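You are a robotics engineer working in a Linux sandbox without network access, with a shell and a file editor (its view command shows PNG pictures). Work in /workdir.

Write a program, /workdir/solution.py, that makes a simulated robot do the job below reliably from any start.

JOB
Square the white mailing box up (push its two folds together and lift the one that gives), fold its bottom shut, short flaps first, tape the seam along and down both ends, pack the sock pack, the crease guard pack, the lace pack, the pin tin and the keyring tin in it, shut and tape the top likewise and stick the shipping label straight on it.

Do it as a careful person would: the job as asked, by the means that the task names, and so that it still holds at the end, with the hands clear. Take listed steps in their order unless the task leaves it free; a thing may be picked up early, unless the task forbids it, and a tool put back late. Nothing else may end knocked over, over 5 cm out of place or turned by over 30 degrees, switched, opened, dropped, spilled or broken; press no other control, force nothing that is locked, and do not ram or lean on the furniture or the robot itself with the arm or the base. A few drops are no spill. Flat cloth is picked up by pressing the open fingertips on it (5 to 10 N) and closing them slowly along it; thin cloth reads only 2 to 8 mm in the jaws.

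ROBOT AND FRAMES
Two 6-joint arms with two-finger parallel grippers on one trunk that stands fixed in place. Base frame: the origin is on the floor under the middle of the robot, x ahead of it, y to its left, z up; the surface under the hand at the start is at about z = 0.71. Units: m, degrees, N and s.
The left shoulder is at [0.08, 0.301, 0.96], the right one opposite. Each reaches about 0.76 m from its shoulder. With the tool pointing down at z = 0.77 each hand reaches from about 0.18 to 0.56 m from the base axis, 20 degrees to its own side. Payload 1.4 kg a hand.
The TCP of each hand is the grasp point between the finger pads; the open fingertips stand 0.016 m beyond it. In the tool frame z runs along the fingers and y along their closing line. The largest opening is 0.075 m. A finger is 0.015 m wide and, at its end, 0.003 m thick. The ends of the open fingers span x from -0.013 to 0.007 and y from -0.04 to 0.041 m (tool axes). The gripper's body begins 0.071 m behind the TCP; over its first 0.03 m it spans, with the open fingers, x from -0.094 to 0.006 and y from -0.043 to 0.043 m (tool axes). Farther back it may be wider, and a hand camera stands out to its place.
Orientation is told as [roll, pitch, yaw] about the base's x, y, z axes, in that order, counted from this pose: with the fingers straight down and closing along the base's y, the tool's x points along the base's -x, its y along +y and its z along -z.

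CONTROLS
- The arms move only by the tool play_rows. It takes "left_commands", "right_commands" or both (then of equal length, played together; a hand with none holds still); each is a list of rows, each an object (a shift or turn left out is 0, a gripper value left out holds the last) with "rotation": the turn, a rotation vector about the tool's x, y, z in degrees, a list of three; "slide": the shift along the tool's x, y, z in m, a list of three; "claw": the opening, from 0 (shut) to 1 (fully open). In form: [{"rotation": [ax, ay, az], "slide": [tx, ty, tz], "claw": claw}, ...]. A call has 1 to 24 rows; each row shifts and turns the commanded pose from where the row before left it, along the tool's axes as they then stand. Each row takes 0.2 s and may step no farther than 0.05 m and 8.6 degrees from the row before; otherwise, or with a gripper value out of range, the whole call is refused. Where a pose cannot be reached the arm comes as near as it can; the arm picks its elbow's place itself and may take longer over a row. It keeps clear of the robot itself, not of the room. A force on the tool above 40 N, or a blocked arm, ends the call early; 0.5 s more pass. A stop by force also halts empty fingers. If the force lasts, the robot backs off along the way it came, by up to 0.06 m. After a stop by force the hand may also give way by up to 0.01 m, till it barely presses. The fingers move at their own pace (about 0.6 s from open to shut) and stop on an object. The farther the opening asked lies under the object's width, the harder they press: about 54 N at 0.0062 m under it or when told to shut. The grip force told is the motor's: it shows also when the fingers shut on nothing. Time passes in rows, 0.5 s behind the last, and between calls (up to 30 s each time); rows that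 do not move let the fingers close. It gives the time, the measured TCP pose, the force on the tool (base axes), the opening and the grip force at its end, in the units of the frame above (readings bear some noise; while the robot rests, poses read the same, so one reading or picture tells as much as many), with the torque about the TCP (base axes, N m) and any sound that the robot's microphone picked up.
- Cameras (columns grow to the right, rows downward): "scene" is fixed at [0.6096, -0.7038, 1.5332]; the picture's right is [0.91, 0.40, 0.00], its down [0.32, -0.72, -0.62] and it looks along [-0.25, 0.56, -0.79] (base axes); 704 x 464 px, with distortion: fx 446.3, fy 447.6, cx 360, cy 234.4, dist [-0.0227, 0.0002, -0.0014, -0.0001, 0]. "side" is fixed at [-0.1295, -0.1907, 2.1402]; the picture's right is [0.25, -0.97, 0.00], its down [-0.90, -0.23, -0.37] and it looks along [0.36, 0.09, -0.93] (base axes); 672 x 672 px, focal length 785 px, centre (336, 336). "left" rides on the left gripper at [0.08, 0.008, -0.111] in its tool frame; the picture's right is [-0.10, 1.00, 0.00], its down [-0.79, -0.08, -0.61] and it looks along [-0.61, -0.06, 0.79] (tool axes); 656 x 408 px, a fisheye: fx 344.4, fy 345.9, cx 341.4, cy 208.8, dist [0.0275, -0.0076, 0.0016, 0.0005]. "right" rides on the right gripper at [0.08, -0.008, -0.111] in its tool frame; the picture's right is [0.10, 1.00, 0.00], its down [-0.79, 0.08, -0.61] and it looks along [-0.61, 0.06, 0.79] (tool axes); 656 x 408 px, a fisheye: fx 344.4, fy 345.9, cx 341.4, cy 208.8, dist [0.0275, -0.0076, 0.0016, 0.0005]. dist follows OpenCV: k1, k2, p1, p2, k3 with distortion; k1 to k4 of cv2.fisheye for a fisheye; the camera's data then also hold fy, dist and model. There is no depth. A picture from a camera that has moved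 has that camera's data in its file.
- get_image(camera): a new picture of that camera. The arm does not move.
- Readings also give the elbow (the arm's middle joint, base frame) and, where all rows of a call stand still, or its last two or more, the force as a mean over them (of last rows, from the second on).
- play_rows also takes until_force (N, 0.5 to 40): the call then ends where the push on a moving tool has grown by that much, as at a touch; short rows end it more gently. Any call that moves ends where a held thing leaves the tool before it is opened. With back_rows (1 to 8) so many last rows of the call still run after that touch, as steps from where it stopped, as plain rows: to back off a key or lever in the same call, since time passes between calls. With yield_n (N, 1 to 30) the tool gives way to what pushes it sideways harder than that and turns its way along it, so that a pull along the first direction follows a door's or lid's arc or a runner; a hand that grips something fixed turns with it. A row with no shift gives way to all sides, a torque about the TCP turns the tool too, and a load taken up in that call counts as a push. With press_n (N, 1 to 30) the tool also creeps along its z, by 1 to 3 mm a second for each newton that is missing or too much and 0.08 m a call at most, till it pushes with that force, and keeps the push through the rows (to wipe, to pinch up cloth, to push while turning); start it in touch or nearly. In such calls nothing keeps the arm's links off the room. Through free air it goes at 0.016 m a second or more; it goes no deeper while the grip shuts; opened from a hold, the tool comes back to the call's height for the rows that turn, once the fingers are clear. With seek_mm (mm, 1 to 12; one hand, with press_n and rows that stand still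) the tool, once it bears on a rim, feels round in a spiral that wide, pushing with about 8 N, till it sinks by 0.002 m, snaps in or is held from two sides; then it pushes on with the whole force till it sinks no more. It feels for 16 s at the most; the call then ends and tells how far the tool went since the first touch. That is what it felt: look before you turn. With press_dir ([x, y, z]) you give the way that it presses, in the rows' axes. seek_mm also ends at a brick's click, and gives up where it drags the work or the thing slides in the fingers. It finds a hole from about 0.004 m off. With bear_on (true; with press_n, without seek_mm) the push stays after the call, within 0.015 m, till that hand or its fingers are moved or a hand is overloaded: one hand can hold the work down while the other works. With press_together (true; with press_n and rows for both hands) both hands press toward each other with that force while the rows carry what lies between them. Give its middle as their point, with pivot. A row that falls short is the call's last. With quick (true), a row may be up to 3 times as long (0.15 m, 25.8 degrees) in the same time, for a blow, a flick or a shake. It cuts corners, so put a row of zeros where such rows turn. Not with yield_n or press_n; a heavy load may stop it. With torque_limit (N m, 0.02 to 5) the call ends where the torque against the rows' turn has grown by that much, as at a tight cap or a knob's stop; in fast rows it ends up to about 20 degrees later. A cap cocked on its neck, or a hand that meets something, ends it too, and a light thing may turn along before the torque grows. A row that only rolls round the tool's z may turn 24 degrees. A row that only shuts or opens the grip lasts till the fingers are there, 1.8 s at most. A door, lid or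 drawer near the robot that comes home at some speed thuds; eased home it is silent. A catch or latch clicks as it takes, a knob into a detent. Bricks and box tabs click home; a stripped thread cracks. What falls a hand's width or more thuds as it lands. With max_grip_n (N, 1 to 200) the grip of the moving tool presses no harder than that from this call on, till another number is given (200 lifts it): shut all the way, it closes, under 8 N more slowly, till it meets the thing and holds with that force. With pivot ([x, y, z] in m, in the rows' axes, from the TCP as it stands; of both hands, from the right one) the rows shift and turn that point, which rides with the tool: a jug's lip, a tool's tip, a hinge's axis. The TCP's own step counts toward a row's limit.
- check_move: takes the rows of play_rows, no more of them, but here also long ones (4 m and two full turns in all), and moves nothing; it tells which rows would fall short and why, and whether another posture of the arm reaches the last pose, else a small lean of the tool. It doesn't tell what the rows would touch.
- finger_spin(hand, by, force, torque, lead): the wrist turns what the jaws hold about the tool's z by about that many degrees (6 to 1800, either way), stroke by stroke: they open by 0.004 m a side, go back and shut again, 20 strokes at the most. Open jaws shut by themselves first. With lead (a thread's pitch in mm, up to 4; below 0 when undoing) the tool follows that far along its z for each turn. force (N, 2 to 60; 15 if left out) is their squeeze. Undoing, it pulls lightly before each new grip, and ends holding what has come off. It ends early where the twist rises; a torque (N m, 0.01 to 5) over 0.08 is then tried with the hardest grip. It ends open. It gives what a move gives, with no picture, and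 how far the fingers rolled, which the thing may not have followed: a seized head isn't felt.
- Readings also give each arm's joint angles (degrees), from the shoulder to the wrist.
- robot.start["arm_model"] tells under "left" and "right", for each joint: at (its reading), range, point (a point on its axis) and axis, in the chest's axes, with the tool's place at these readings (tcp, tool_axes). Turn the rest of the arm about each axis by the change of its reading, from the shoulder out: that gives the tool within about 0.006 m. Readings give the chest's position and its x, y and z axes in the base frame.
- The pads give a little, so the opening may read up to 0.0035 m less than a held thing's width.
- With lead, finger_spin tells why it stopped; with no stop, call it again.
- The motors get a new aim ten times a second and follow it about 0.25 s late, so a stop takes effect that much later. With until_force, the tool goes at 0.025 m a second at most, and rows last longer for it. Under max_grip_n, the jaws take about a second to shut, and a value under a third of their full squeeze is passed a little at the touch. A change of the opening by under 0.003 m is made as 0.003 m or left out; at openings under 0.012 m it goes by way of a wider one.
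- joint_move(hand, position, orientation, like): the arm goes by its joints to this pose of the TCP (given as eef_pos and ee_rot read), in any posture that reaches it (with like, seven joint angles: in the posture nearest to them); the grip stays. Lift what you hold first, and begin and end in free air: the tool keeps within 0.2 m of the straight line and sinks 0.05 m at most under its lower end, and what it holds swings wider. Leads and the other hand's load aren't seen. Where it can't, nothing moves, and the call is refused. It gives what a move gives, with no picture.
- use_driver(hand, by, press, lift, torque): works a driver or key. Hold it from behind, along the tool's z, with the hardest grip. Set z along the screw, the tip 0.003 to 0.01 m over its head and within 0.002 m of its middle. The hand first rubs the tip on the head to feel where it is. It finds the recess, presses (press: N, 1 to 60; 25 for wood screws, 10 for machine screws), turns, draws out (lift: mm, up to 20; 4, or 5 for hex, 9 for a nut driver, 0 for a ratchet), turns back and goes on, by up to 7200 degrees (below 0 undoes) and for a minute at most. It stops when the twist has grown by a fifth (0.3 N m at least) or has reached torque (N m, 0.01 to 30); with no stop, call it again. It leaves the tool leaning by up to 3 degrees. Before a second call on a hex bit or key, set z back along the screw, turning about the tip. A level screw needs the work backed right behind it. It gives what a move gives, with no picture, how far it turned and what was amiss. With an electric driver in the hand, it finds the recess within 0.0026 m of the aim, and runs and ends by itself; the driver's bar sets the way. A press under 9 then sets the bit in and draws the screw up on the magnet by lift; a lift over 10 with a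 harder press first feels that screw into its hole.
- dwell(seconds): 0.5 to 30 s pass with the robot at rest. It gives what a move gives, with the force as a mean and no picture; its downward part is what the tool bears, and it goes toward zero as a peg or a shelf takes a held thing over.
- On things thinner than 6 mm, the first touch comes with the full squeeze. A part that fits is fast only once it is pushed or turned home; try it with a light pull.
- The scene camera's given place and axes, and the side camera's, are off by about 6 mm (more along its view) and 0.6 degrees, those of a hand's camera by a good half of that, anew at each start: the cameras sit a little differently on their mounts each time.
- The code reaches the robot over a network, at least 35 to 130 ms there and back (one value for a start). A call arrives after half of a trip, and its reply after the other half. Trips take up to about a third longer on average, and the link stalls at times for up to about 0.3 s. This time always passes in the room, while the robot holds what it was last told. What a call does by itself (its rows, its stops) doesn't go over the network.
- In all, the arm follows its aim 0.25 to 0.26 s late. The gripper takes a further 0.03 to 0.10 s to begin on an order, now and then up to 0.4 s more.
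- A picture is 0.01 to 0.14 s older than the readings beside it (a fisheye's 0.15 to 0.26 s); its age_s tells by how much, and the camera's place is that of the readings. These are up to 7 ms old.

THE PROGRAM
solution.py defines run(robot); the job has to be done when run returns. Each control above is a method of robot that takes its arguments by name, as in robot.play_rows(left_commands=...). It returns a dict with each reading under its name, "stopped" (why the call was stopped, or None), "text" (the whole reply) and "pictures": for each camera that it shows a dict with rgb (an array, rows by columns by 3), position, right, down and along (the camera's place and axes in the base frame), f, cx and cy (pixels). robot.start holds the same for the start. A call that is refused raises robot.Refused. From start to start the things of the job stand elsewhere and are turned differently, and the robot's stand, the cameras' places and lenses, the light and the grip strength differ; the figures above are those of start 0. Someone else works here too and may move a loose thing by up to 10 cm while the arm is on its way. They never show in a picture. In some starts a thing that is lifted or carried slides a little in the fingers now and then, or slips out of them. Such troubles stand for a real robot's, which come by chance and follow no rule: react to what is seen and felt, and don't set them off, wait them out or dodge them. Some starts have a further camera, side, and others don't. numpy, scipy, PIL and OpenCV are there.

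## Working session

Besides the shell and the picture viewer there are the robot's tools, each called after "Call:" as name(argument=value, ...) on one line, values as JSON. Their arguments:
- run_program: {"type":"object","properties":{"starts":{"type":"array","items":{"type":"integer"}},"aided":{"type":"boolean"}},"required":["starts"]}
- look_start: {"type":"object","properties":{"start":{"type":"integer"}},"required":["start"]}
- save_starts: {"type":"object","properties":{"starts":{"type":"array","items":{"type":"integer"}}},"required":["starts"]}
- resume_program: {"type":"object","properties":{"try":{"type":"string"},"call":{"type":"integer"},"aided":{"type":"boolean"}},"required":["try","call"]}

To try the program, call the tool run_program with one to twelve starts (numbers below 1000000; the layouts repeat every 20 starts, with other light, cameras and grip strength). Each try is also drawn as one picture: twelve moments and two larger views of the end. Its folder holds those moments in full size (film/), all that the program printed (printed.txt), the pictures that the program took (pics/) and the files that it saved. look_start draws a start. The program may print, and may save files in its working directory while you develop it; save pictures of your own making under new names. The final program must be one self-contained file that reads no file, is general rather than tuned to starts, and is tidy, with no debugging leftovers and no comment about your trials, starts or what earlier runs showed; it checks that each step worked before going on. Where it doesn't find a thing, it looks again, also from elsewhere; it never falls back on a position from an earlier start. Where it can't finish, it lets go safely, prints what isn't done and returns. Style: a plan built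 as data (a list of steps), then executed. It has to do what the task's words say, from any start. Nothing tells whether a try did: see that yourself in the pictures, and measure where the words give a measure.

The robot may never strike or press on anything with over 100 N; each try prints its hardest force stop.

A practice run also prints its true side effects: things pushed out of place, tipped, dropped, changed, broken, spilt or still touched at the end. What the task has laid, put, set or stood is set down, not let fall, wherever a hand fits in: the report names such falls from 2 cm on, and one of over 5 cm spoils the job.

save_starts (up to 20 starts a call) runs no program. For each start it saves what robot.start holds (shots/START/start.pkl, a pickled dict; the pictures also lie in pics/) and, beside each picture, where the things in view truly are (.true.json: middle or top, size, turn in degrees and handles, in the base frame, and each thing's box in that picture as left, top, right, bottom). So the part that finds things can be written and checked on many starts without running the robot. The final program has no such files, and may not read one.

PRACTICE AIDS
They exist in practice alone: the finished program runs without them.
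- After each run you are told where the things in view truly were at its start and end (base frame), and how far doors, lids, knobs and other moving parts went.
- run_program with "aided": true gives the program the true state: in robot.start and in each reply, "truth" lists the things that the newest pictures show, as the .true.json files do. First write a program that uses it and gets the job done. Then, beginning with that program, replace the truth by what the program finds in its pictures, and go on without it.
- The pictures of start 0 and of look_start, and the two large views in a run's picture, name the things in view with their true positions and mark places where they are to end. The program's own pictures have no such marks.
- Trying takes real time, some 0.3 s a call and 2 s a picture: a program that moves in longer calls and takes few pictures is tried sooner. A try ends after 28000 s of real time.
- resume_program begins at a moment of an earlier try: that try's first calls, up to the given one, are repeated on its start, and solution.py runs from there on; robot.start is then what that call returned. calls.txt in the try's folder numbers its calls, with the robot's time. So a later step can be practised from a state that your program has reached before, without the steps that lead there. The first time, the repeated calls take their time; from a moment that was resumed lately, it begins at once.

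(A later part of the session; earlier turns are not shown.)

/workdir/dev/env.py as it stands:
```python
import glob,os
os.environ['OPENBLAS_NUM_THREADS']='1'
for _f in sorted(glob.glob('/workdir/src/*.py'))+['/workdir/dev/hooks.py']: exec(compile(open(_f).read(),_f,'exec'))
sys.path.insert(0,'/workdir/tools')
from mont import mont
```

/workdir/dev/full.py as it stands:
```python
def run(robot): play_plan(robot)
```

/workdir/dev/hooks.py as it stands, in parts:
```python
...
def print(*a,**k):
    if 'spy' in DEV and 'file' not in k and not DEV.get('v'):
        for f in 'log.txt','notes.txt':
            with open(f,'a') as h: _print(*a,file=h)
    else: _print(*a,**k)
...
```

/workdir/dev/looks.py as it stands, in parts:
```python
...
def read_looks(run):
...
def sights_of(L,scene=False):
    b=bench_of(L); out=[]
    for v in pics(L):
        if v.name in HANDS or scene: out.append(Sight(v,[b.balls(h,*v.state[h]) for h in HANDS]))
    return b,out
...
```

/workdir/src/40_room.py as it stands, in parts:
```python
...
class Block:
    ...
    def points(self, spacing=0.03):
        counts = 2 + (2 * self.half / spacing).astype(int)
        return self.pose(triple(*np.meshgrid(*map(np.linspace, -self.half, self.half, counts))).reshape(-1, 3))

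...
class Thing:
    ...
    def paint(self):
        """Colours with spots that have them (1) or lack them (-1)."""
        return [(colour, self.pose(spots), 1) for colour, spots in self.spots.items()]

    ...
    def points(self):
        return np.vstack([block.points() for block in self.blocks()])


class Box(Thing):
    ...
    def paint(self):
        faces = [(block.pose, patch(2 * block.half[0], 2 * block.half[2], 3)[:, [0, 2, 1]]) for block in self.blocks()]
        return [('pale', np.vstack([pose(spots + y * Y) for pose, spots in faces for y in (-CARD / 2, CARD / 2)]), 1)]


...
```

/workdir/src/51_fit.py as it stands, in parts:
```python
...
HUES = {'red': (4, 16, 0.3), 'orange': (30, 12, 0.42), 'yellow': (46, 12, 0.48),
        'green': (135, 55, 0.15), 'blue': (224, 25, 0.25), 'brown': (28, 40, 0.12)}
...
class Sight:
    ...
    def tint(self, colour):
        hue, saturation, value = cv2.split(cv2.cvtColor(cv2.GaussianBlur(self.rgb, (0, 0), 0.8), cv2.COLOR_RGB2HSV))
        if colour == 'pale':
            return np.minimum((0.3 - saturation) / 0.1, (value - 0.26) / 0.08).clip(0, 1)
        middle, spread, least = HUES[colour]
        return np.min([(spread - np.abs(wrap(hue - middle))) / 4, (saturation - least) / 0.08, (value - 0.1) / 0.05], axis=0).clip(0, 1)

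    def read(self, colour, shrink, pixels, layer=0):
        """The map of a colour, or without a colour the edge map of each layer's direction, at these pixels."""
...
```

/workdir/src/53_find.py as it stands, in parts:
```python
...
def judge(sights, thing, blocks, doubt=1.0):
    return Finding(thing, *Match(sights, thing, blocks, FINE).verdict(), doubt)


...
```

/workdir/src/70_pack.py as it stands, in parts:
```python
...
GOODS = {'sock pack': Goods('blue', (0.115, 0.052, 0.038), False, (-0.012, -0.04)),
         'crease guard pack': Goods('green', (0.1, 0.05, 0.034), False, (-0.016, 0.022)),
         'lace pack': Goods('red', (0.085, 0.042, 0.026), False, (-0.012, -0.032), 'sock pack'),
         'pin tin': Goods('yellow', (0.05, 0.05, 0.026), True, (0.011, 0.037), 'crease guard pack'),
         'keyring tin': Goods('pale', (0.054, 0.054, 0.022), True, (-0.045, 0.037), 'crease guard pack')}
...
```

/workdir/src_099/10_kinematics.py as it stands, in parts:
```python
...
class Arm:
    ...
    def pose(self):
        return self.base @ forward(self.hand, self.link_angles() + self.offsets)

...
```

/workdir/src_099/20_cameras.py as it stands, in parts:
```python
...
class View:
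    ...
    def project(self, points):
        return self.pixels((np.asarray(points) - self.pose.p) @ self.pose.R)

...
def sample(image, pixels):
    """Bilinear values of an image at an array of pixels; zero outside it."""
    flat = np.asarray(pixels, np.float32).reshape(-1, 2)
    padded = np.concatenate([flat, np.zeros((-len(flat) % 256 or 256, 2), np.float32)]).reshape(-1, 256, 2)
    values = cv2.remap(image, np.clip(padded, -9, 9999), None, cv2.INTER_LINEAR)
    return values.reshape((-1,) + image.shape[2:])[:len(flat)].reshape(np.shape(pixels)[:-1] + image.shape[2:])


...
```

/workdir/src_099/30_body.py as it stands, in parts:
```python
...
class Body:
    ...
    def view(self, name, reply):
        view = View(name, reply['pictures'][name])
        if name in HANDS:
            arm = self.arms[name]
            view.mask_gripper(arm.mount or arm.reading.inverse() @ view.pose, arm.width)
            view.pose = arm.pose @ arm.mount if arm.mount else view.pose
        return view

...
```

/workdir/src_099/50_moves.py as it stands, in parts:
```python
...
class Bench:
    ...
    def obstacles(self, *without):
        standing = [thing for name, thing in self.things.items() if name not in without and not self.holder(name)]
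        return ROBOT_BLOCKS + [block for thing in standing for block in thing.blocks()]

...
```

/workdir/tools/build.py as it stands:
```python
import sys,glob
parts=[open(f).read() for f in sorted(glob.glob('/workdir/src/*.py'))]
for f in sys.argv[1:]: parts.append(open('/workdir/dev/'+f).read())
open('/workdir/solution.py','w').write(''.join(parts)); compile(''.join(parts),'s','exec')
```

View /tmp/m.png

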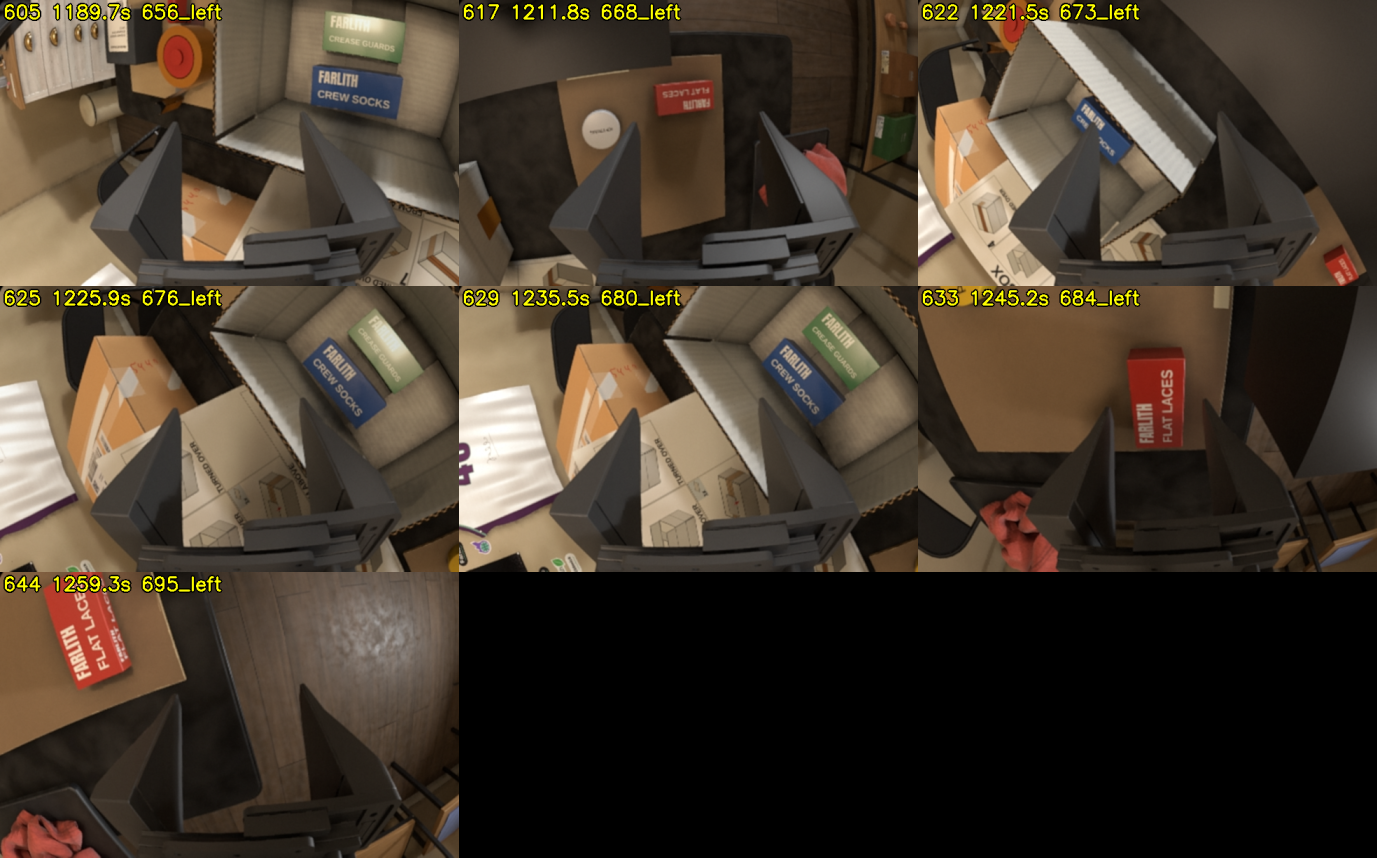

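```bash
cd /workdir && cat > /tmp/g.py <<'E'
import cv2,numpy as np
CW=np.array([1.13,1,.81])
for f,box in (('656_left',(470,25,570,75)),('676_left',(520,45,570,110)),('680_left',(520,45,570,110))):
    im=cv2.imread('runs/101_start232/pics/%s.png'%f)[...,::-1].astype(np.float32)
    w=CW*np.percentile((im/CW).max(axis=2),97)
    hsv=cv2.cvtColor(cv2.GaussianBlur(np.float32(im/w),(0,0),.8),cv2.COLOR_RGB2HSV)
    x0,y0,x1,y1=box; h=hsv[y0:y1,x0:x1].reshape(-1,3)
    print(f,w,[np.percentile(h[:,k],[10,30,50,70,90]).round(2) for k in range(3)])
    g=(np.abs(h[:,0]-135)<55); print('  green',(g&(h[:,1]>.19)).mean(),(g&(h[:,1]>.14)).mean(),(g&(h[:,1]>.10)).mean())
    g=(np.abs(hsv[...,0]-135)<51)&(hsv[...,2]>.15); print('  all',[(g&(hsv[...,1]>s)).sum() for s in (.19,.14,.10,.07)])
E
python3 /tmp/g.py
```

```text
656_left [223.20987654 197.5308642  160.        ] [array([123.21, 130.39, 141.81, 158.86, 206.81]), array([0.06, 0.08, 0.09, 0.12, 0.17]), array([0.69, 0.78, 0.85, 0.93, 1.25])]
  green 0.0132 0.0968 0.2808
  all [np.int64(546), np.int64(1648), np.int64(3010), np.int64(4899)]
676_left [272.03703704 240.74074074 195.        ] [array([ 85.33, 140.35, 161.62, 198.04, 212.42]), array([0.06, 0.07, 0.1 , 0.13, 0.22]), array([0.3 , 0.63, 0.71, 0.84, 1.02])]
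  green 0.004 0.023692307692307693 0.11784615384615385
  all [np.int64(216), np.int64(810), np.int64(2340), np.int64(4064)]
680_left [304.12345679 269.13580247 218.        ] [array([ 50.68, 122.28, 126.19, 130.42, 151.01]), array([0.05, 0.08, 0.11, 0.15, 0.23]), array([0.28, 0.44, 0.5 , 0.56, 0.65])]
  green 0.17076923076923076 0.3221538461538462 0.5421538461538462
  all [np.int64(2300), np.int64(3418), np.int64(5021), np.int64(6163)]
```

```bash
cd /workdir && cat dev/p7.py; sed -n 1,80p dev/vis.py; ls runs | grep -E '^09[2-8]' | tr '\n' ' '
```

```text
exec(open('/workdir/dev/vis.py').read())
def cs(S,t,bl):
    c,spots,_=t.paint()[0]; v=np.concatenate([s.read(c,1,s.view.project(spots[s.shows(spots,bl+t.blocks())])) for s in S]); v=v[v!=0]; return '%.2f/%d'%(v.mean()+.5 if len(v) else 0,len(v))
for r in sys.argv[1:]:
    for i,L in enumerate(read_looks(r)):
        n=L['name']
        if n not in GOODS or L['true'] is None or L['kind']!='find' or abs(L['true'].pose.p[1])>.12: continue
        b,S=sights_of(L); t=L['things'][n]; true=L['true']
        for m in GOODS:
            x=seen(m,None,L['T'])
            if x and m!=n: b.things[m]=x
        bl=b.obstacles(n); f=locate(S,t.guesses(),bl,.11); o=''
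        names=list(GOODS)
        if n!=names[-1]:
            m=names[names.index(n)+1]; b.things[n]=true; g=b.things[m].at(b.box.pose@Pose(spot_for(b,m)+GOODS[m].size[2]/2*Z)); e=locate(S,g.guesses(),b.obstacles(m),.11); o='| absent q%.2f w%.0f d%.1f %s %s'%(e.score/max(e.weight,1),e.weight,e.doubt,cs(S,e.thing,b.obstacles(m)),'SURE'*int(e.sure))
        print(r[-3:],i,n[:5],cs(S,f.thing,bl),'q%.2f d%.1f'%(f.score/f.weight,f.doubt),'' if f.sure else 'UNSURE',o,flush=True)
exec(open('/workdir/dev/looks.py').read())
EDG=[(a,b) for a in range(8) for b in range(a) if bin(a^b).count('1')==1]
def corners(bl): return bl.pose(np.array([[(i>>k&1)*2-1 for k in range(3)] for i in range(8)])*bl.half)
def wire(im,v,blocks,col,s=1):
    for bl in blocks:
        c=corners(bl)
        for a,b in EDG:
            p=np.linspace(c[a],c[b],9)
            if ((p-v.pose.p)@v.pose.R)[:,2].min()>0.01: cv2.polylines(im,[np.round((v.project(p)+.5)*s*8-4).astype(np.int32)],False,col,1,cv2.LINE_AA,3)
def bgr(v,s=1): 
    im=cv2.cvtColor(v.rgb,cv2.COLOR_RGB2BGR); return im if s==1 else cv2.resize(im,None,fx=s,fy=s,interpolation=cv2.INTER_CUBIC if s>1 else cv2.INTER_AREA)
def sheet(ims,cols,f,scale=1):
    h=max(i.shape[0] for i in ims); w=max(i.shape[1] for i in ims); rows=-(-len(ims)//cols); o=np.zeros((rows*h,cols*w,3),np.uint8)
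    for k,i in enumerate(ims): o[k//cols*h:k//cols*h+i.shape[0],k%cols*w:k%cols*w+i.shape[1]]=i
    cv2.imwrite(f,o if scale==1 else cv2.resize(o,None,fx=scale,fy=scale,interpolation=cv2.INTER_AREA))
def label(im,t): cv2.putText(im,str(t),(4,18),0,0.6,(0,0,0),3); cv2.putText(im,str(t),(4,18),0,0.6,(0,255,255),1); return im
092_start201 092_start202 092_start204 092_start207 092_start208 092_start210 092_start212 092_start213 092_start214 092_start216 093_start212 094_start223 094_start225 094_start228 094_start229 094_start231 094_start232 094_start233 094_start235 094_start237 094_start239 095_start232 096_start232 097_start235 098_start235 
```

```bash
cd /workdir && export MALLOC_TRIM_THRESHOLD_=500000000 MALLOC_MMAP_THRESHOLD_=500000000; cat dev/looks.py | head -60; cat > dev/f8.py <<'E'
exec(open('/workdir/dev/vis.py').read())
import glob,os
for d in sorted(glob.glob('/workdir/runs/09[24]_*')):
    r=os.path.basename(d)
    try: Ls=read_looks(r)
    except Exception as e: print(r,'x',e); continue
    for i,L in enumerate(Ls):
        if L['name']!='crease guard pack' or L['true'] is None or L['kind']!='find': continue
        try: b,S=sights_of(L)
        except Exception as e: print(r,'y',e); continue
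        t=L['true']; o=''
        for least in (.15,.1,.07,.05):
            HUES['green']=(135,55,least)
            for s in S: s.maps={}
            s=S[0]; c,spots,_=t.paint()[0]; px=s.view.project(spots); tint=s.tint('green')
            m=np.zeros(tint.shape,np.uint8); cv2.fillConvexPoly(m,cv2.convexHull(s.view.project(t.points()).astype(np.int32)),1); m=cv2.dilate(m,np.ones((9,9)))
            f=judge(S,t,b.obstacles(L['name']))
            o+=' | on %.2f off %4d q %.2f'%((sample(tint,px)>.5).mean(),((tint>.5)&(m==0)&(s.view.free>.5)).sum(),f.score/max(f.weight,1))
        print(r[-3:],i,'%.2f'%t.pose.p[1],o,flush=True)
E
timeout 550 python3 dev/f8.py
```

```text
exec(open('/workdir/dev/env.py').read())
def renew(n,t):
    if n=='box':
        if not hasattr(t,'bare'): t.bare=np.zeros(len(SEAM),bool)
        return t
    if n in GOODS: return Item(GOODS[n],abs(t.size[1]-GOODS[n].size[1])>1e-4).at(t.pose)
    if n in BOARDS: return board(*2*t.parts[0].half[:2]).at(t.pose)
    return {GUN:GUN_SHAPE,FEEDER:FEEDER_SHAPE,'leaflet':LEAFLET_SHAPE,'table':TABLE_SHAPE}[n].at(t.pose)
def bench_of(L):
    body=Body.__new__(Body); body.arms=L['arms']; b=Bench(body); b.things=dict(L['things']); b.loads=dict(L['loads']); return b
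def read_looks(run):
    d=glob.glob('/workdir/runs/%s*'%run)[0]; files=[f for f in sorted(glob.glob(d+'/pics/*.png'),key=lambda f:int(os.path.basename(f).split('_')[0])) if not os.path.basename(f).startswith('000_')]; out=[]
    with open(d+'/looks.log','rb') as h:
        while True:
            try: L=_U(h).load()
            except EOFError: break
            vs=[]
            for m in L['views']:
                v=View.__new__(View); v.__dict__.update(m); v.focal,v.centre,v.dist=map(np.float32,(v.focal,v.centre,v.dist)); v.file=files[v.index]; assert v.name in v.file,(v.name,v.file); vs.append(v)
            L['views']=vs; out.append(L); L['things']={n:renew(n,t) for n,t in L['things'].items()}
            if L['kind']=='survey': L['true']={n:renew(n,t) for n,t in L['true'].items() if t}
            elif L['kind'] in('find','confirm','wide') and L['true']: L['true']=renew(L['name'],L['true'])
    return out
def pics(L):
    for v in L['views']:
        v.rgb=cv2.cvtColor(cv2.imread(v.file),cv2.COLOR_BGR2RGB); v.free=np.ones(v.rgb.shape[:2],np.float32)
        if v.name in HANDS: v.mask_gripper(L['arms'][v.name].mount,v.state[v.name][1])
    return L['views']
def states_of(run):
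    import io
    d=glob.glob('/workdir/runs/%s*'%run)[0]; times={round(float(l.split()[1]),1) for l in open(d+'/calls.txt') if l.split()[0].isdigit()}; best=None
    def records(f,keep):
        rec=[]
        with open(f,'rb') as h:
            while True:
                try: r=pickle.load(h); rec.append(r if keep else r[:3])
                except Exception: break
        return rec
    for f in sorted(glob.glob('/workdir/state/*.log'))[::-1][:int(os.environ.get("LOGS",14))]:
        rec=records(f,0); sc=sum(round(r[1],1) in times for r in rec)-3*sum(round(r[1],1) not in times for r in rec)
        if best is None or sc>best[0]: best=(sc,f)
    return {r[2]:(r[1],(lambda b:lambda:_U(io.BytesIO(b)).load()[1]['bench'])(r[3])) for r in records(best[1],1)}
def tape_trace(S,a,z):
    for n in range(a,z+1):
        if n in S:
            b=S[n][1](); arm=b.body.arms['left']; r=b.body.arms['right']; ins=b.box.pose.inverse(); f=lambda p:((ins(p)-DECK*Z)*1000).round().astype(int)
            g=(ins@arm.pose@TAPING_GRIP.inverse()); lead=angle_of(-g.R[2,0],-g.R[0,0])
            print(n,'aim',f(arm.target(arm.contact)),'at',f(arm.pose(arm.contact)),'lead %.0f'%lead,'push',(ins.R@arm.push).round(1),'F',(ins.R@arm.force).round(),'w%.1f'%(arm.width*1000),'R',(ins.R@r.miss*1000).round().astype(int),b.body.heard[:22] if b.body.heard!='None' else '')
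def sights_of(L,scene=False):
    b=bench_of(L); out=[]
    for v in pics(L):
        if v.name in HANDS or scene: out.append(Sight(v,[b.balls(h,*v.state[h]) for h in HANDS]))
    return b,out
RUNS=sorted(os.path.basename(os.path.dirname(f)) for f in glob.glob('/workdir/runs/*/looks.log'))
def err(t,true,period=180):
    d=(t.pose.p-true.pose.p)*1000; return '%4.0f %4.0f %3.0f %5.1f'%(*d,0 if getattr(t,'round',0) else wrap(heading(t.pose.axis(0))-heading(true.pose.axis(0)),period))
201 36 -0.02  | on 0.52 off    0 q 0.20 | on 0.60 off    1 q 0.23 | on 0.76 off    4 q 0.26 | on 0.80 off    5 q 0.28
202 45 -0.01  | on 0.24 off    0 q 0.23 | on 0.44 off    0 q 0.29 | on 0.68 off    0 q 0.32 | on 0.72 off    0 q 0.33
204 52 -0.01  | on 0.48 off    0 q 0.16 | on 0.64 off    0 q 0.21 | on 0.72 off    0 q 0.25 | on 0.84 off    0 q 0.27
207 42 -0.05  | on 0.56 off    0 q -0.02 | on 0.64 off    0 q 0.04 | on 0.68 off    0 q 0.05 | on 0.68 off   38 q 0.06
208 49 -0.01  | on 0.40 off    0 q 0.16 | on 0.56 off    0 q 0.22 | on 0.60 off    0 q 0.26 | on 0.64 off    0 q 0.28
210 38 -0.05  | on 0.68 off    4 q 0.19 | on 0.76 off   20 q 0.23 | on 0.76 off   59 q 0.25 | on 0.76 off  186 q 0.25
213 37 -0.05  | on 0.36 off    0 q 0.26 | on 0.52 off    0 q 0.32 | on 0.68 off    0 q 0.36 | on 0.76 off    0 q 0.39
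214 42 -0.02  | on 0.56 off    0 q 0.26 | on 0.72 off    0 q 0.31 | on 0.76 off    0 q 0.33 | on 0.80 off    1 q 0.35
216 44 -0.01  | on 0.12 off    0 q 0.18 | on 0.32 off    2 q 0.22 | on 0.44 off   17 q 0.25 | on 0.60 off   59 q 0.27
223 38 -0.01  | on 0.40 off    0 q 0.19 | on 0.60 off    0 q 0.25 | on 0.72 off    0 q 0.27 | on 0.76 off    0 q 0.28
225 38 -0.05  | on 0.68 off    0 q 0.25 | on 0.76 off    2 q 0.28 | on 0.80 off   47 q 0.30 | on 0.80 off  102 q 0.32
228 50 -0.01  | on 0.48 off    0 q 0.16 | on 0.56 off    0 q 0.18 | on 0.56 off    0 q 0.20 | on 0.72 off    0 q 0.22
229 45 -0.01  | on 0.44 off    0 q 0.01 | on 0.68 off    0 q 0.10 | on 0.76 off    0 q 0.13 | on 0.80 off    0 q 0.15
231 38 -0.02  | on 0.24 off    0 q 0.23 | on 0.32 off    0 q 0.27 | on 0.52 off    0 q 0.30 | on 0.60 off    0 q 0.33
232 44 -0.00  | on 0.60 off    0 q 0.06 | on 0.72 off   18 q 0.13 | on 0.76 off   80 q 0.17 | on 0.84 off  129 q 0.19
233 39 -0.05  | on 0.16 off    0 q 0.01 | on 0.28 off    0 q 0.08 | on 0.48 off    0 q 0.14 | on 0.52 off    0 q 0.19
235 42 0.21  | on 0.76 off    0 q 0.12 | on 0.80 off    0 q 0.14 | on 0.84 off    0 q 0.16 | on 0.84 off    1 q 0.16
235 45 -0.04  | on 0.24 off    0 q -0.11 | on 0.32 off    0 q -0.06 | on 0.44 off    2 q -0.00 | on 0.56 off    5 q 0.05
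237 45 -0.01  | on 0.20 off    0 q 0.19 | on 0.28 off   10 q 0.23 | on 0.40 off   50 q 0.25 | on 0.52 off  130 q 0.28
239 38 -0.02  | on 0.28 off    0 q 0.05 | on 0.44 off    0 q 0.15 | on 0.64 off    0 q 0.21 | on 0.72 off    0 q 0.25
```

```bash
cd /workdir && export MALLOC_TRIM_THRESHOLD_=500000000 MALLOC_MMAP_THRESHOLD_=500000000; cat > dev/f9.py <<'E'
exec(open('/workdir/dev/vis.py').read())
import glob,os
R={}
for d in sorted(glob.glob('/workdir/runs/09[24]_*')):
    r=os.path.basename(d)
    Ls=read_looks(r)
    for i,L in enumerate(Ls):
        n=L['name']
        if n not in GOODS or n=='crease guard pack' or L['true'] is None or L['kind']!='find': continue
        b,S=sights_of(L); t=L['true']; s=S[0]; c,spots,_=t.paint()[0]; px=s.view.project(spots); tint=s.tint(c)
        R.setdefault(n,[]).append(round(float((sample(tint,px)>.5).mean()),2))
for n,v in R.items(): print(n,sorted(v))
E
timeout 550 python3 dev/f9.py
```

```text
sock pack [0.28, 0.36, 0.4, 0.44, 0.44, 0.6, 0.6, 0.6, 0.6, 0.64, 0.68, 0.68, 0.76, 0.76, 0.76, 0.8, 0.8, 0.8, 0.84, 0.88, 0.88, 0.92]
lace pack [0.12, 0.28, 0.36, 0.4, 0.56, 0.6, 0.6, 0.6, 0.68, 0.68, 0.68, 0.76, 0.76, 0.76, 0.8, 0.8, 0.8, 0.8, 0.84, 0.84, 0.88]
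pin tin [0.36, 0.6, 0.6, 0.64, 0.64, 0.64, 0.68, 0.68, 0.68, 0.72, 0.72, 0.72, 0.76, 0.8, 0.84, 0.84, 0.84, 0.92, 1.0, 1.0, 1.0]
keyring tin [0.64, 0.8, 0.8, 0.84, 0.88, 0.96, 1.0, 1.0, 1.0, 1.0, 1.0, 1.0, 1.0, 1.0, 1.0, 1.0, 1.0, 1.0, 1.0]
```

```bash
cd /workdir && export MALLOC_TRIM_THRESHOLD_=500000000 MALLOC_MMAP_THRESHOLD_=500000000; python3 - <<'E'
import sys; sys.path.insert(0,'/workdir/tools'); from sub import sub
sub('51',"'green': (135, 55, 0.15)","'green': (135, 55, 0.07)")
E
cat dev/p1.py; python3 tools/build.py hooks.py full.py; timeout 500 python3 dev/p1.py 094_start225 094_start232 094_start237 092_start210 2>&1 | tail -50
```

```text
exec(open('/workdir/dev/vis.py').read())
Q={};R=[]
def note(*a,**k):
    Q[a[1]]=a[2:]
    if a[0]=='quarters': R.append('%s %.2f'%(a[1][:3],a[2]/a[3]))
for r in sys.argv[1:]:
    L=read_looks(r)[0]; b,S=sights_of(L)
    for k in range(2):
        t0=time.time(); R.clear(); th=take_stock(S); e={n:err(t,L['true'][n],360 if n in(GUN,FEEDER) else 180).split() for n,t in th.items() if n in Q and n in L['true']}
        print(r[-3:],'%.0fs'%(time.time()-t0),'redo',R,'minq %.2f'%min(Q[n][0]/Q[n][1] for n in th if n in Q),*['| %s %s q%.2f'%(n[:3],' '.join(x),Q[n][0]/Q[n][1]) for n,x in e.items() if np.hypot(float(x[0]),float(x[1]))>9 or abs(float(x[3]))>4],flush=True)
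225 32s redo [] minq 0.28 | lea 9 -2 0 0.2 q0.30
225 26s redo [] minq 0.28 | lea 9 -2 0 0.2 q0.30
232 43s redo ['box 0.09'] minq 0.28 | lac -1 -23 0 5.9 q0.35
232 40s redo ['box 0.09'] minq 0.28 | lac -3 2 0 4.2 q0.41
237 32s redo [] minq 0.24
237 28s redo [] minq 0.24
210 31s redo [] minq 0.30
210 28s redo [] minq 0.30
```

```bash
cd /workdir && python3 tools/final.py && wc -l solution.py && python3 -c "import ast;ast.parse(open('solution.py').read())" && grep -n -i -E "DEV|truth|open\(|note\(" solution.py | head; cp solution.py solution_102.py; rm -rf src_102; cp -r src src_102; free -m; ps aux --sort=-rss | head -5; df -h /workdir | tail -1
```

```text
unused arg no_look bench
unused arg likelihood blocks
unused arg likelihood blocks
unused const BY_THE_ROLL
twice []
unknown []
2748 lines; longest 145 over 150: 0
2748 solution.py
               total        used        free      shared  buff/cache   available
Mem:            3984         404        3309          13         501        3579
Swap:              0           0           0
USER       PID %CPU %MEM    VSZ   RSS TTY      STAT START   TIME COMMAND
root         1  0.4  0.3  66488 14108 ?        S<Ll Jan01   2:48 /process_api --firecracker-init --addr 0.0.0.0:2024 --max-ws-buffer-size 32768 --block-local-connections --log-vsock-port 5002 --control-vsock-port 5001 --listen-vsock-port 2024 --tcp-readiness-only --auth-required
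agent     9483  0.0  0.1   7112  4236 ?        R    03:23   0:00 ps aux --sort=-rss
agent     2392  0.0  0.0   5936  3400 ?        Ss   Jan01   0:00 bash /dev/fd/3
/dev/vda        252G  6.6G   75G   9% /
```

```bash
cd /workdir && grep -n "BY_THE_ROLL" solution.py; sed -n 1,30p solution.py; grep -n "#" solution.py | grep -v -- "-----" | cut -c1-190; grep -n -i -E "\b(run [0-9]|trial|start [0-9]|earlier|layout|probe|debug|todo)\b" solution.py | cut -c1-160
```

```text
2171:LEFT_TAPING, LIFTING, BY_THE_ROLL, RIGHT_TAPING = range(4)
"""Make up, pack, tape and label a mailing box with two arms.

The job is the list PLAN near the end of this file. Each step acts, looks, and is tried again until its aim is seen to be reached.
All places come from fitting the known shapes of the things to the pictures of the hand cameras."""
from contextlib import suppress
from copy import copy
from functools import partial
from typing import Callable, NamedTuple

import cv2
import numpy as np
import scipy.sparse as sparse
from scipy.sparse.csgraph import connected_components
from scipy.spatial.transform import Rotation

cv2.setNumThreads(1)

# ---------------------------------------------------------------- geometry (m, degrees)

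TABLE = 0.71
X, Y, Z = np.eye(3)
HANDS = ('left', 'right')
SIDE = {'left': 1.0, 'right': -1.0}
OTHER = {'left': 'right', 'right': 'left'}


class Failed(Exception):
    """A step did not reach its aim."""


359:# Per arm: joint offsets, camera shift and turn on its mount, base shift and tilt.
721:# Places along the seam, which runs on down both ends.
954:# Balls that fill the hand, as x, y, z in the tool's axes and a radius; a finger's y counts from its pad.
1212:# Hue, how far from it a colour may be, and its least saturation.
2156:# The gun's axes: the origin is in the middle of the roll, x points from the handle to the head, z is up when it lies.
2170:# The gun goes from hand to hand through these holds, each of which leaves room for the next.
2286:# Each hand tapes its own half of a seam, from the top down its end: a push on the other end would spin the light box.
2287:# A leg of a stroke: how far the roller is from the box's middle and above its flaps, by what angle the handle goes ahead,
2288:# and the push outward and upward. The roller rounds the edge in the air, where a push would throw it off.
2384:# Two rows, as long as the hand fits in only lengthwise, and far enough right for the left flap to bend into the box.
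2562:# The feeder's axes are those of the label on it: x points away from the end that hangs over.
2708:# What follows the plan, whether it was finished or not.
```

```bash
cd /workdir && cat src/90_plan.py
```

```text
# ---------------------------------------------------------------- the plan

class Step(NamedTuple):
    """An aim, the action that reaches it, the look that follows, the test of what was seen, and what must hold before."""
    aim: str
    act: Callable
    look: Callable
    reached: Callable
    needs: tuple = ()
    tries: int = 4


def no_look(bench):
    """For steps that see or feel their result as they go."""


def hands_are_clear(bench):
    return all(bench.body.pose(hand).gap(placed(hand, *REST))[0] < 0.04 for hand in HANDS)


GUN_HOME = Step('put the tape gun back', return_gun, look_at_gun, gun_is_home)
IN_PLACE = Step('set the box on the work spot', shift_box, look_at_box, box_is_placed, (GUN_HOME,))
FLAT_IN_PLACE = Step('draw the flat box to the work spot', drag_flat_box, look_at_box, flat_box_is_placed)
SQUARE = Step('square the box up', square_box, look_at_box, box_is_square, (FLAT_IN_PLACE,), tries=7)
LABEL_READY = Step('take the label', take_label, look_at_feeder, lambda bench: bench.holder('label'))


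def turning(aim, reached, *needs):
    return Step(aim, roll_box, partial(look_at_box, tipped=True), reached, needs, tries=6)


def taping_half(end, hand):
    gun = Step(f'take the tape gun in the {hand} hand', partial(fetch_gun, TAPING[hand]), look_at_gun, partial(gun_is_held, TAPING[hand]))
    return Step(f'tape the {hand} half of the {end} seam', partial(tape_half, hand), look_at_box, partial(is_taped, [hand]), (IN_PLACE, gun))


def taping_steps(end):
    long_flaps = Step(f'fold the long {end} flaps', fold_long_flaps, look_at_box, partial(flaps_are_past, LONG_SIDES, 42), (IN_PLACE,))
    halves = taping_half(end, 'left'), taping_half(end, 'right')
    return [long_flaps, Step(f'tape the whole {end} seam', Bench.retire, look_at_box, partial(is_taped, HANDS), (*halves, GUN_HOME), tries=3)]


PLAN = [
    Step('find the things on the table', survey_table, no_look, lambda bench: bench.homes, tries=2),
    SQUARE,
    turning('turn the box bottom up', lambda bench: bench.box.top[2] < -0.9, SQUARE),
    Step('fold the short bottom flaps', partial(fold_short_flaps, OVER_BEND), look_at_box,
         partial(flaps_are_past, SHORT_SIDES, 84), (IN_PLACE,)),
    *taping_steps('bottom'),
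    turning('tip the box on its side', lambda bench: bench.box.top[2] > -0.5),
    turning('turn the box top up', lambda bench: bench.box.top[2] > 0.9),
    *(Step(f'pack the {name}', partial(pack, name), partial(look_at_item, name), partial(is_packed, name), (IN_PLACE,), tries=5)
      for name in GOODS),
    Step('fold the short top flaps', partial(fold_short_flaps, 105.0), look_at_box,
         lambda bench: flaps_are_past([LEFT], 84, bench) and flaps_are_past([RIGHT], 50, bench), (IN_PLACE,)),
    Step('tuck the far flap over the short ones', tuck_far_flap, look_at_box, partial(flaps_are_past, [FAR], 20), (IN_PLACE,)),
    *taping_steps('top'),
    Step('stick the label on', stick_label, look_at_label, lambda bench: bench.labelled, (IN_PLACE, LABEL_READY), tries=3),
]
# What follows the plan, whether it was finished or not.
CLEARING = [
    Step('set the tape gun down', return_gun, no_look, lambda bench: not bench.holder(GUN), tries=2),
    Step('set the label down', put_label_back, no_look, lambda bench: not bench.holder('label'), tries=2),
    Step('set the goods down', put_item_back, no_look, lambda bench: not any(map(bench.holder, GOODS)), tries=2),
    Step('take the hands clear', Bench.retire, no_look, hands_are_clear),
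]


def achieve(bench, step):
    """Act and look until the step's aim is seen to be reached."""
    for attempt in range(step.tries):
        if step.reached(bench):
            return
        for need in step.needs:
            bench.attempt = attempt
            achieve(bench, need)
        bench.attempt = attempt
        begin(bench, step.aim) #DEV
        try:
            step.act(bench)
        except Failed as trouble:
            print(f'{step.aim}: {trouble}')
            bench.back_off()
        step.look(bench)
    if not step.reached(bench):
        raise Failed(f'could not {step.aim}')


def run(robot):
    bench = Bench(Body(robot))
    for done, step in enumerate(PLAN):
        try:
            achieve(bench, step)
        except Exception as trouble:
            print(f'Stopped: {trouble}. Not done: {"; ".join(rest.aim for rest in PLAN[done:])}.')
            break
    for step in CLEARING:
        try:
            achieve(bench, step)
        except Exception as trouble:
            print(f'Not done: {step.aim} ({trouble}).')
```

Call:
run_program(starts=[1010,1011,1012,1013,1014,1015,1016,1017,1018,1019], aided=false)

```text
start 1010: the program ran to its end; ended at 1860 s after 978 calls; force stops 0; side effects: none; picture: runs/102_start1010/film.png
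truly, at the start (base frame, m): white mailing box middle [0.381, -0.056, 0.712], turned -95.0 degrees; sock pack middle [0.495, 0.27, 0.735], turned -90.0 degrees; white mailing box inside top [0.337, -0.052, 0.798], turned -95.0 degrees; crease guard pack middle [0.4, 0.275, 0.733], turned -90.0 degrees; lace pack middle [0.31, 0.28, 0.729], turned -90.0 degrees; pin tin middle [0.455, 0.15, 0.729], turned -90.0 degrees; keyring tin middle [0.34, 0.155, 0.727], turned -90.0 degrees; shipping label middle [0.425, -0.643, 0.791], turned -92.0 degrees; white mailing box back wall middle [0.367, -0.225, 0.722], turned to 178.0 degrees (shut 90.0, open 0.0); white mailing box back bottom flap middle [0.273, -0.217, 0.722], turned to 0.0 degrees (shut 90.0, open 0.0); white mailing box back top flap middle [0.46, -0.233, 0.722], turned to 0.0 degrees (shut 90.0, open 0.0); prize board middle [0.4, 0.225, 0.713], turned -90.0 degrees; white mailing box right top flap middle [0.453, -0.268, 0.715], turned to -0.0 degrees (shut 90.0, open 0.0); white mailing box front bottom flap middle [0.288, -0.048, 0.712], turned to 0.0 degrees (shut 90.0, open 0.0); white mailing box left wall middle [0.384, -0.021, 0.719], turned to 2.0 degrees (shut 90.0, open 0.0); white mailing box front top flap middle [0.475, -0.064, 0.712], turned to 0.0 degrees (shut 90.0, open 0.0)
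truly, at the end (base frame, m): white mailing box middle [0.43, -0.038, 0.762], turned -93.0 degrees; sock pack middle [0.382, -0.045, 0.736], turned 88.0 degrees; white mailing box inside top [0.343, -0.034, 0.718], turned -93.0 degrees; crease guard pack middle [0.31, -0.047, 0.733], turned -92.0 degrees; lace pack middle [0.372, -0.048, 0.768], turned -92.0 degrees; pin tin middle [0.305, -0.022, 0.762], turned 165.0 degrees; keyring tin middle [0.299, -0.081, 0.763], turned -90.0 degrees; shipping label middle [0.386, -0.034, 0.815], turned -3.0 degrees; red tape gun middle [0.425, -0.502, 0.745], turned -4.0 degrees; tan work board middle [0.423, -0.572, 0.713], turned -92.0 degrees; red t-shirt middle [0.524, 0.529, 0.75], its own corners (two of the hem, then the upper outer ends) [[0.605, 0.484, 0.716], [0.437, 0.459, 0.726], [0.46, 0.516, 0.715], [0.56, 0.529, 0.715]], the middle of its top edge [0.437, 0.589, 0.72], 19% lying open; label feeder middle [0.452, -0.645, 0.753], turned -92.0 degrees; white mailing box right wall middle [0.337, -0.156, 0.762], turned to 89.9 degrees (shut 90.0, open 0.0); prize board middle [0.4, 0.225, 0.713], turned -90.0 degrees; white mailing box right top flap middle [0.339, -0.113, 0.809], turned to 90.0 degrees (shut 90.0, open 0.0); white mailing box left wall middle [0.348, 0.087, 0.762], turned to 89.9 degrees (shut 90.0, open 0.0)
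truly, parts that move: white mailing box back wall turns from 90 (shut) to 0 (open) degrees: 178 at the start, 45 to 178 on the way, 90.1 at the end; white mailing box back bottom flap turns from 90 (shut) to 0 (open) degrees: 0 at the start, 0 to 90.3 on the way, 90 at the end; white mailing box back top flap turns from 90 (shut) to 0 (open) degrees: 0 at the start, -0.1 to 90.3 on the way, 90.2 at the end; white mailing box right top flap turns from 90 (shut) to 0 (open) degrees: -0 at the start, -0 to 107.8 on the way, 90 at the end; white mailing box front bottom flap turns from 90 (shut) to 0 (open) degrees: 0 at the start, 0 to 90.3 on the way, 90 at the end; white mailing box left wall turns from 90 (shut) to 0 (open) degrees: 2 at the start, 2 to 135 on the way, 89.9 at the end; white mailing box front top flap turns from 90 (shut) to 0 (open) degrees: 0 at the start, -0.2 to 90.3 on the way, 90.2 at the end; white mailing box left bottom flap turns from 90 (shut) to 0 (open) degrees: 0 at the start, -0.3 to 149.1 on the way, 89.7 at the end

start 1011: the program ran to its end; ended at 2073 s after 1070 calls; force stops 0; side effects: none; picture: runs/102_start1011/film.png
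truly, at the start (base frame, m): white mailing box middle [0.458, 0.039, 0.712], turned -82.0 degrees; sock pack middle [0.595, 0.37, 0.735], turned -90.0 degrees; white mailing box inside top [0.414, 0.033, 0.798], turned -82.0 degrees; crease guard pack middle [0.5, 0.375, 0.733], turned -90.0 degrees; lace pack middle [0.41, 0.38, 0.729], turned -90.0 degrees; pin tin middle [0.555, 0.25, 0.729], turned -90.0 degrees; keyring tin middle [0.44, 0.255, 0.727], turned -90.0 degrees; shipping label middle [0.537, -0.521, 0.791], turned -83.0 degrees; white mailing box front bottom flap middle [0.365, 0.026, 0.712], turned to 0.0 degrees (shut 90.0, open 0.0); white mailing box back bottom flap middle [0.388, -0.142, 0.722], turned to 0.0 degrees (shut 90.0, open 0.0); white mailing box left bottom flap middle [0.364, 0.061, 0.719], turned to 0.0 degrees (shut 90.0, open 0.0); white mailing box back wall middle [0.481, -0.13, 0.722], turned to 178.0 degrees (shut 90.0, open 0.0); white mailing box left wall middle [0.454, 0.073, 0.719], turned to 2.0 degrees (shut 90.0, open 0.0); white mailing box front top flap middle [0.551, 0.051, 0.712], turned to 0.0 degrees (shut 90.0, open 0.0); white mailing box back top flap middle [0.574, -0.117, 0.722], turned to 0.0 degrees (shut 90.0, open 0.0); white mailing box left top flap middle [0.543, 0.086, 0.719], turned to 0.0 degrees (shut 90.0, open 0.0)
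truly, at the end (base frame, m): white mailing box middle [0.481, 0.001, 0.762], turned -87.0 degrees; sock pack middle [0.439, -0.011, 0.736], turned -88.0 degrees; white mailing box inside top [0.395, -0.004, 0.718], turned -87.0 degrees; crease guard pack middle [0.366, -0.021, 0.733], turned -84.0 degrees; lace pack middle [0.429, -0.012, 0.768], turned -85.0 degrees; pin tin middle [0.36, 0.007, 0.762], turned 75.0 degrees; keyring tin middle [0.358, -0.051, 0.763], turned 142.0 degrees; shipping label middle [0.442, 0.003, 0.815], turned 2.0 degrees; prize board middle [0.5, 0.325, 0.713], turned -90.0 degrees; tan work board middle [0.523, -0.45, 0.713], turned -83.0 degrees; red tape gun middle [0.521, -0.377, 0.745], turned 7.0 degrees; label feeder middle [0.563, -0.518, 0.753], turned -83.0 degrees; white mailing box left wall middle [0.388, 0.121, 0.762], turned to 91.9 degrees (shut 90.0, open 0.0); white mailing box right wall middle [0.401, -0.122, 0.762], turned to 91.9 degrees (shut 90.0, open 0.0); white mailing box left top flap middle [0.389, 0.078, 0.809], turned to 90.4 degrees (shut 90.0, open 0.0); white mailing box right top flap middle [0.4, -0.079, 0.809], turned to 90.0 degrees (shut 90.0, open 0.0)
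truly, parts that move: white mailing box front bottom flap turns from 90 (shut) to 0 (open) degrees: 0 at the start, -1.8 to 90.3 on the way, 90 at the end; white mailing box back bottom flap turns from 90 (shut) to 0 (open) degrees: 0 at the start, -1.8 to 90.3 on the way, 90 at the end; white mailing box left bottom flap turns from 90 (shut) to 0 (open) degrees: 0 at the start, 0 to 149.5 on the way, 89.7 at the end; white mailing box back wall turns from 90 (shut) to 0 (open) degrees: 178 at the start, 45 to 178 on the way, 88.1 at the end; white mailing box left wall turns from 90 (shut) to 0 (open) degrees: 2 at the start, 2 to 135 on the way, 91.9 at the end; white mailing box front top flap turns from 90 (shut) to 0 (open) degrees: 0 at the start, -0.3 to 90.3 on the way, 90.2 at the end; white mailing box back top flap turns from 90 (shut) to 0 (open) degrees: 0 at the start, -0.4 to 90.3 on the way, 90.2 at the end; white mailing box left top flap turns from 90 (shut) to 0 (open) degrees: 0 at the start, 0 to 149 on the way, 90.4 at the end
take the tape gun in the right hand: the left hand has missed the tape gun

start 1012: the program ran to its end; ended at 2184 s after 1186 calls; force stops 0; side effects: none; picture: runs/102_start1012/film.png
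truly, at the start (base frame, m): white mailing box middle [0.231, 0.14, 0.712], turned -80.0 degrees; sock pack middle [0.395, 0.47, 0.735], turned -90.0 degrees; white mailing box inside top [0.187, 0.133, 0.798], turned -80.0 degrees; crease guard pack middle [0.3, 0.475, 0.733], turned -90.0 degrees; lace pack middle [0.21, 0.48, 0.729], turned -90.0 degrees; pin tin middle [0.355, 0.35, 0.729], turned -90.0 degrees; keyring tin middle [0.24, 0.355, 0.727], turned -90.0 degrees; shipping label middle [0.311, -0.44, 0.791], turned -90.0 degrees; white mailing box back wall middle [0.26, -0.027, 0.722], turned to 178.0 degrees (shut 90.0, open 0.0); white mailing box back top flap middle [0.353, -0.011, 0.722], turned to 0.0 degrees (shut 90.0, open 0.0); white mailing box back bottom flap middle [0.168, -0.043, 0.722], turned to 0.0 degrees (shut 90.0, open 0.0); white mailing box front top flap middle [0.324, 0.157, 0.712], turned to 0.0 degrees (shut 90.0, open 0.0); white mailing box left wall middle [0.225, 0.175, 0.719], turned to 2.0 degrees (shut 90.0, open 0.0); white mailing box left top flap middle [0.314, 0.19, 0.719], turned to 0.0 degrees (shut 90.0, open 0.0); white mailing box front bottom flap middle [0.139, 0.124, 0.712], turned to 0.0 degrees (shut 90.0, open 0.0); white mailing box left bottom flap middle [0.137, 0.159, 0.719], turned to 0.0 degrees (shut 90.0, open 0.0)
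truly, at the end (base frame, m): white mailing box middle [0.425, -0.001, 0.762], turned -90.0 degrees; sock pack middle [0.383, -0.016, 0.736], turned 90.0 degrees; white mailing box inside top [0.338, -0.001, 0.718], turned -90.0 degrees; crease guard pack middle [0.313, -0.02, 0.733], turned 91.0 degrees; lace pack middle [0.375, -0.017, 0.768], turned 91.0 degrees; pin tin middle [0.309, 0.008, 0.762], turned -131.0 degrees; keyring tin middle [0.303, -0.051, 0.763], turned -116.0 degrees; shipping label middle [0.382, 0.0, 0.815], turned 0.0 degrees; label feeder middle [0.337, -0.44, 0.753], turned -90.0 degrees; prize board middle [0.3, 0.425, 0.713], turned -90.0 degrees; tan work board middle [0.306, -0.368, 0.713], turned -90.0 degrees; red tape gun middle [0.344, -0.294, 0.745], turned -2.0 degrees; red t-shirt middle [0.424, 0.729, 0.75], its own corners (two of the hem, then the upper outer ends) [[0.505, 0.684, 0.716], [0.337, 0.659, 0.726], [0.36, 0.716, 0.715], [0.46, 0.729, 0.715]], the middle of its top edge [0.337, 0.789, 0.72], 19% lying open; white mailing box right wall middle [0.338, -0.126, 0.762], turned to 87.8 degrees (shut 90.0, open 0.0); white mailing box left wall middle [0.338, 0.118, 0.762], turned to 87.8 degrees (shut 90.0, open 0.0); white mailing box right top flap middle [0.336, -0.083, 0.809], turned to 89.9 degrees (shut 90.0, open 0.0)
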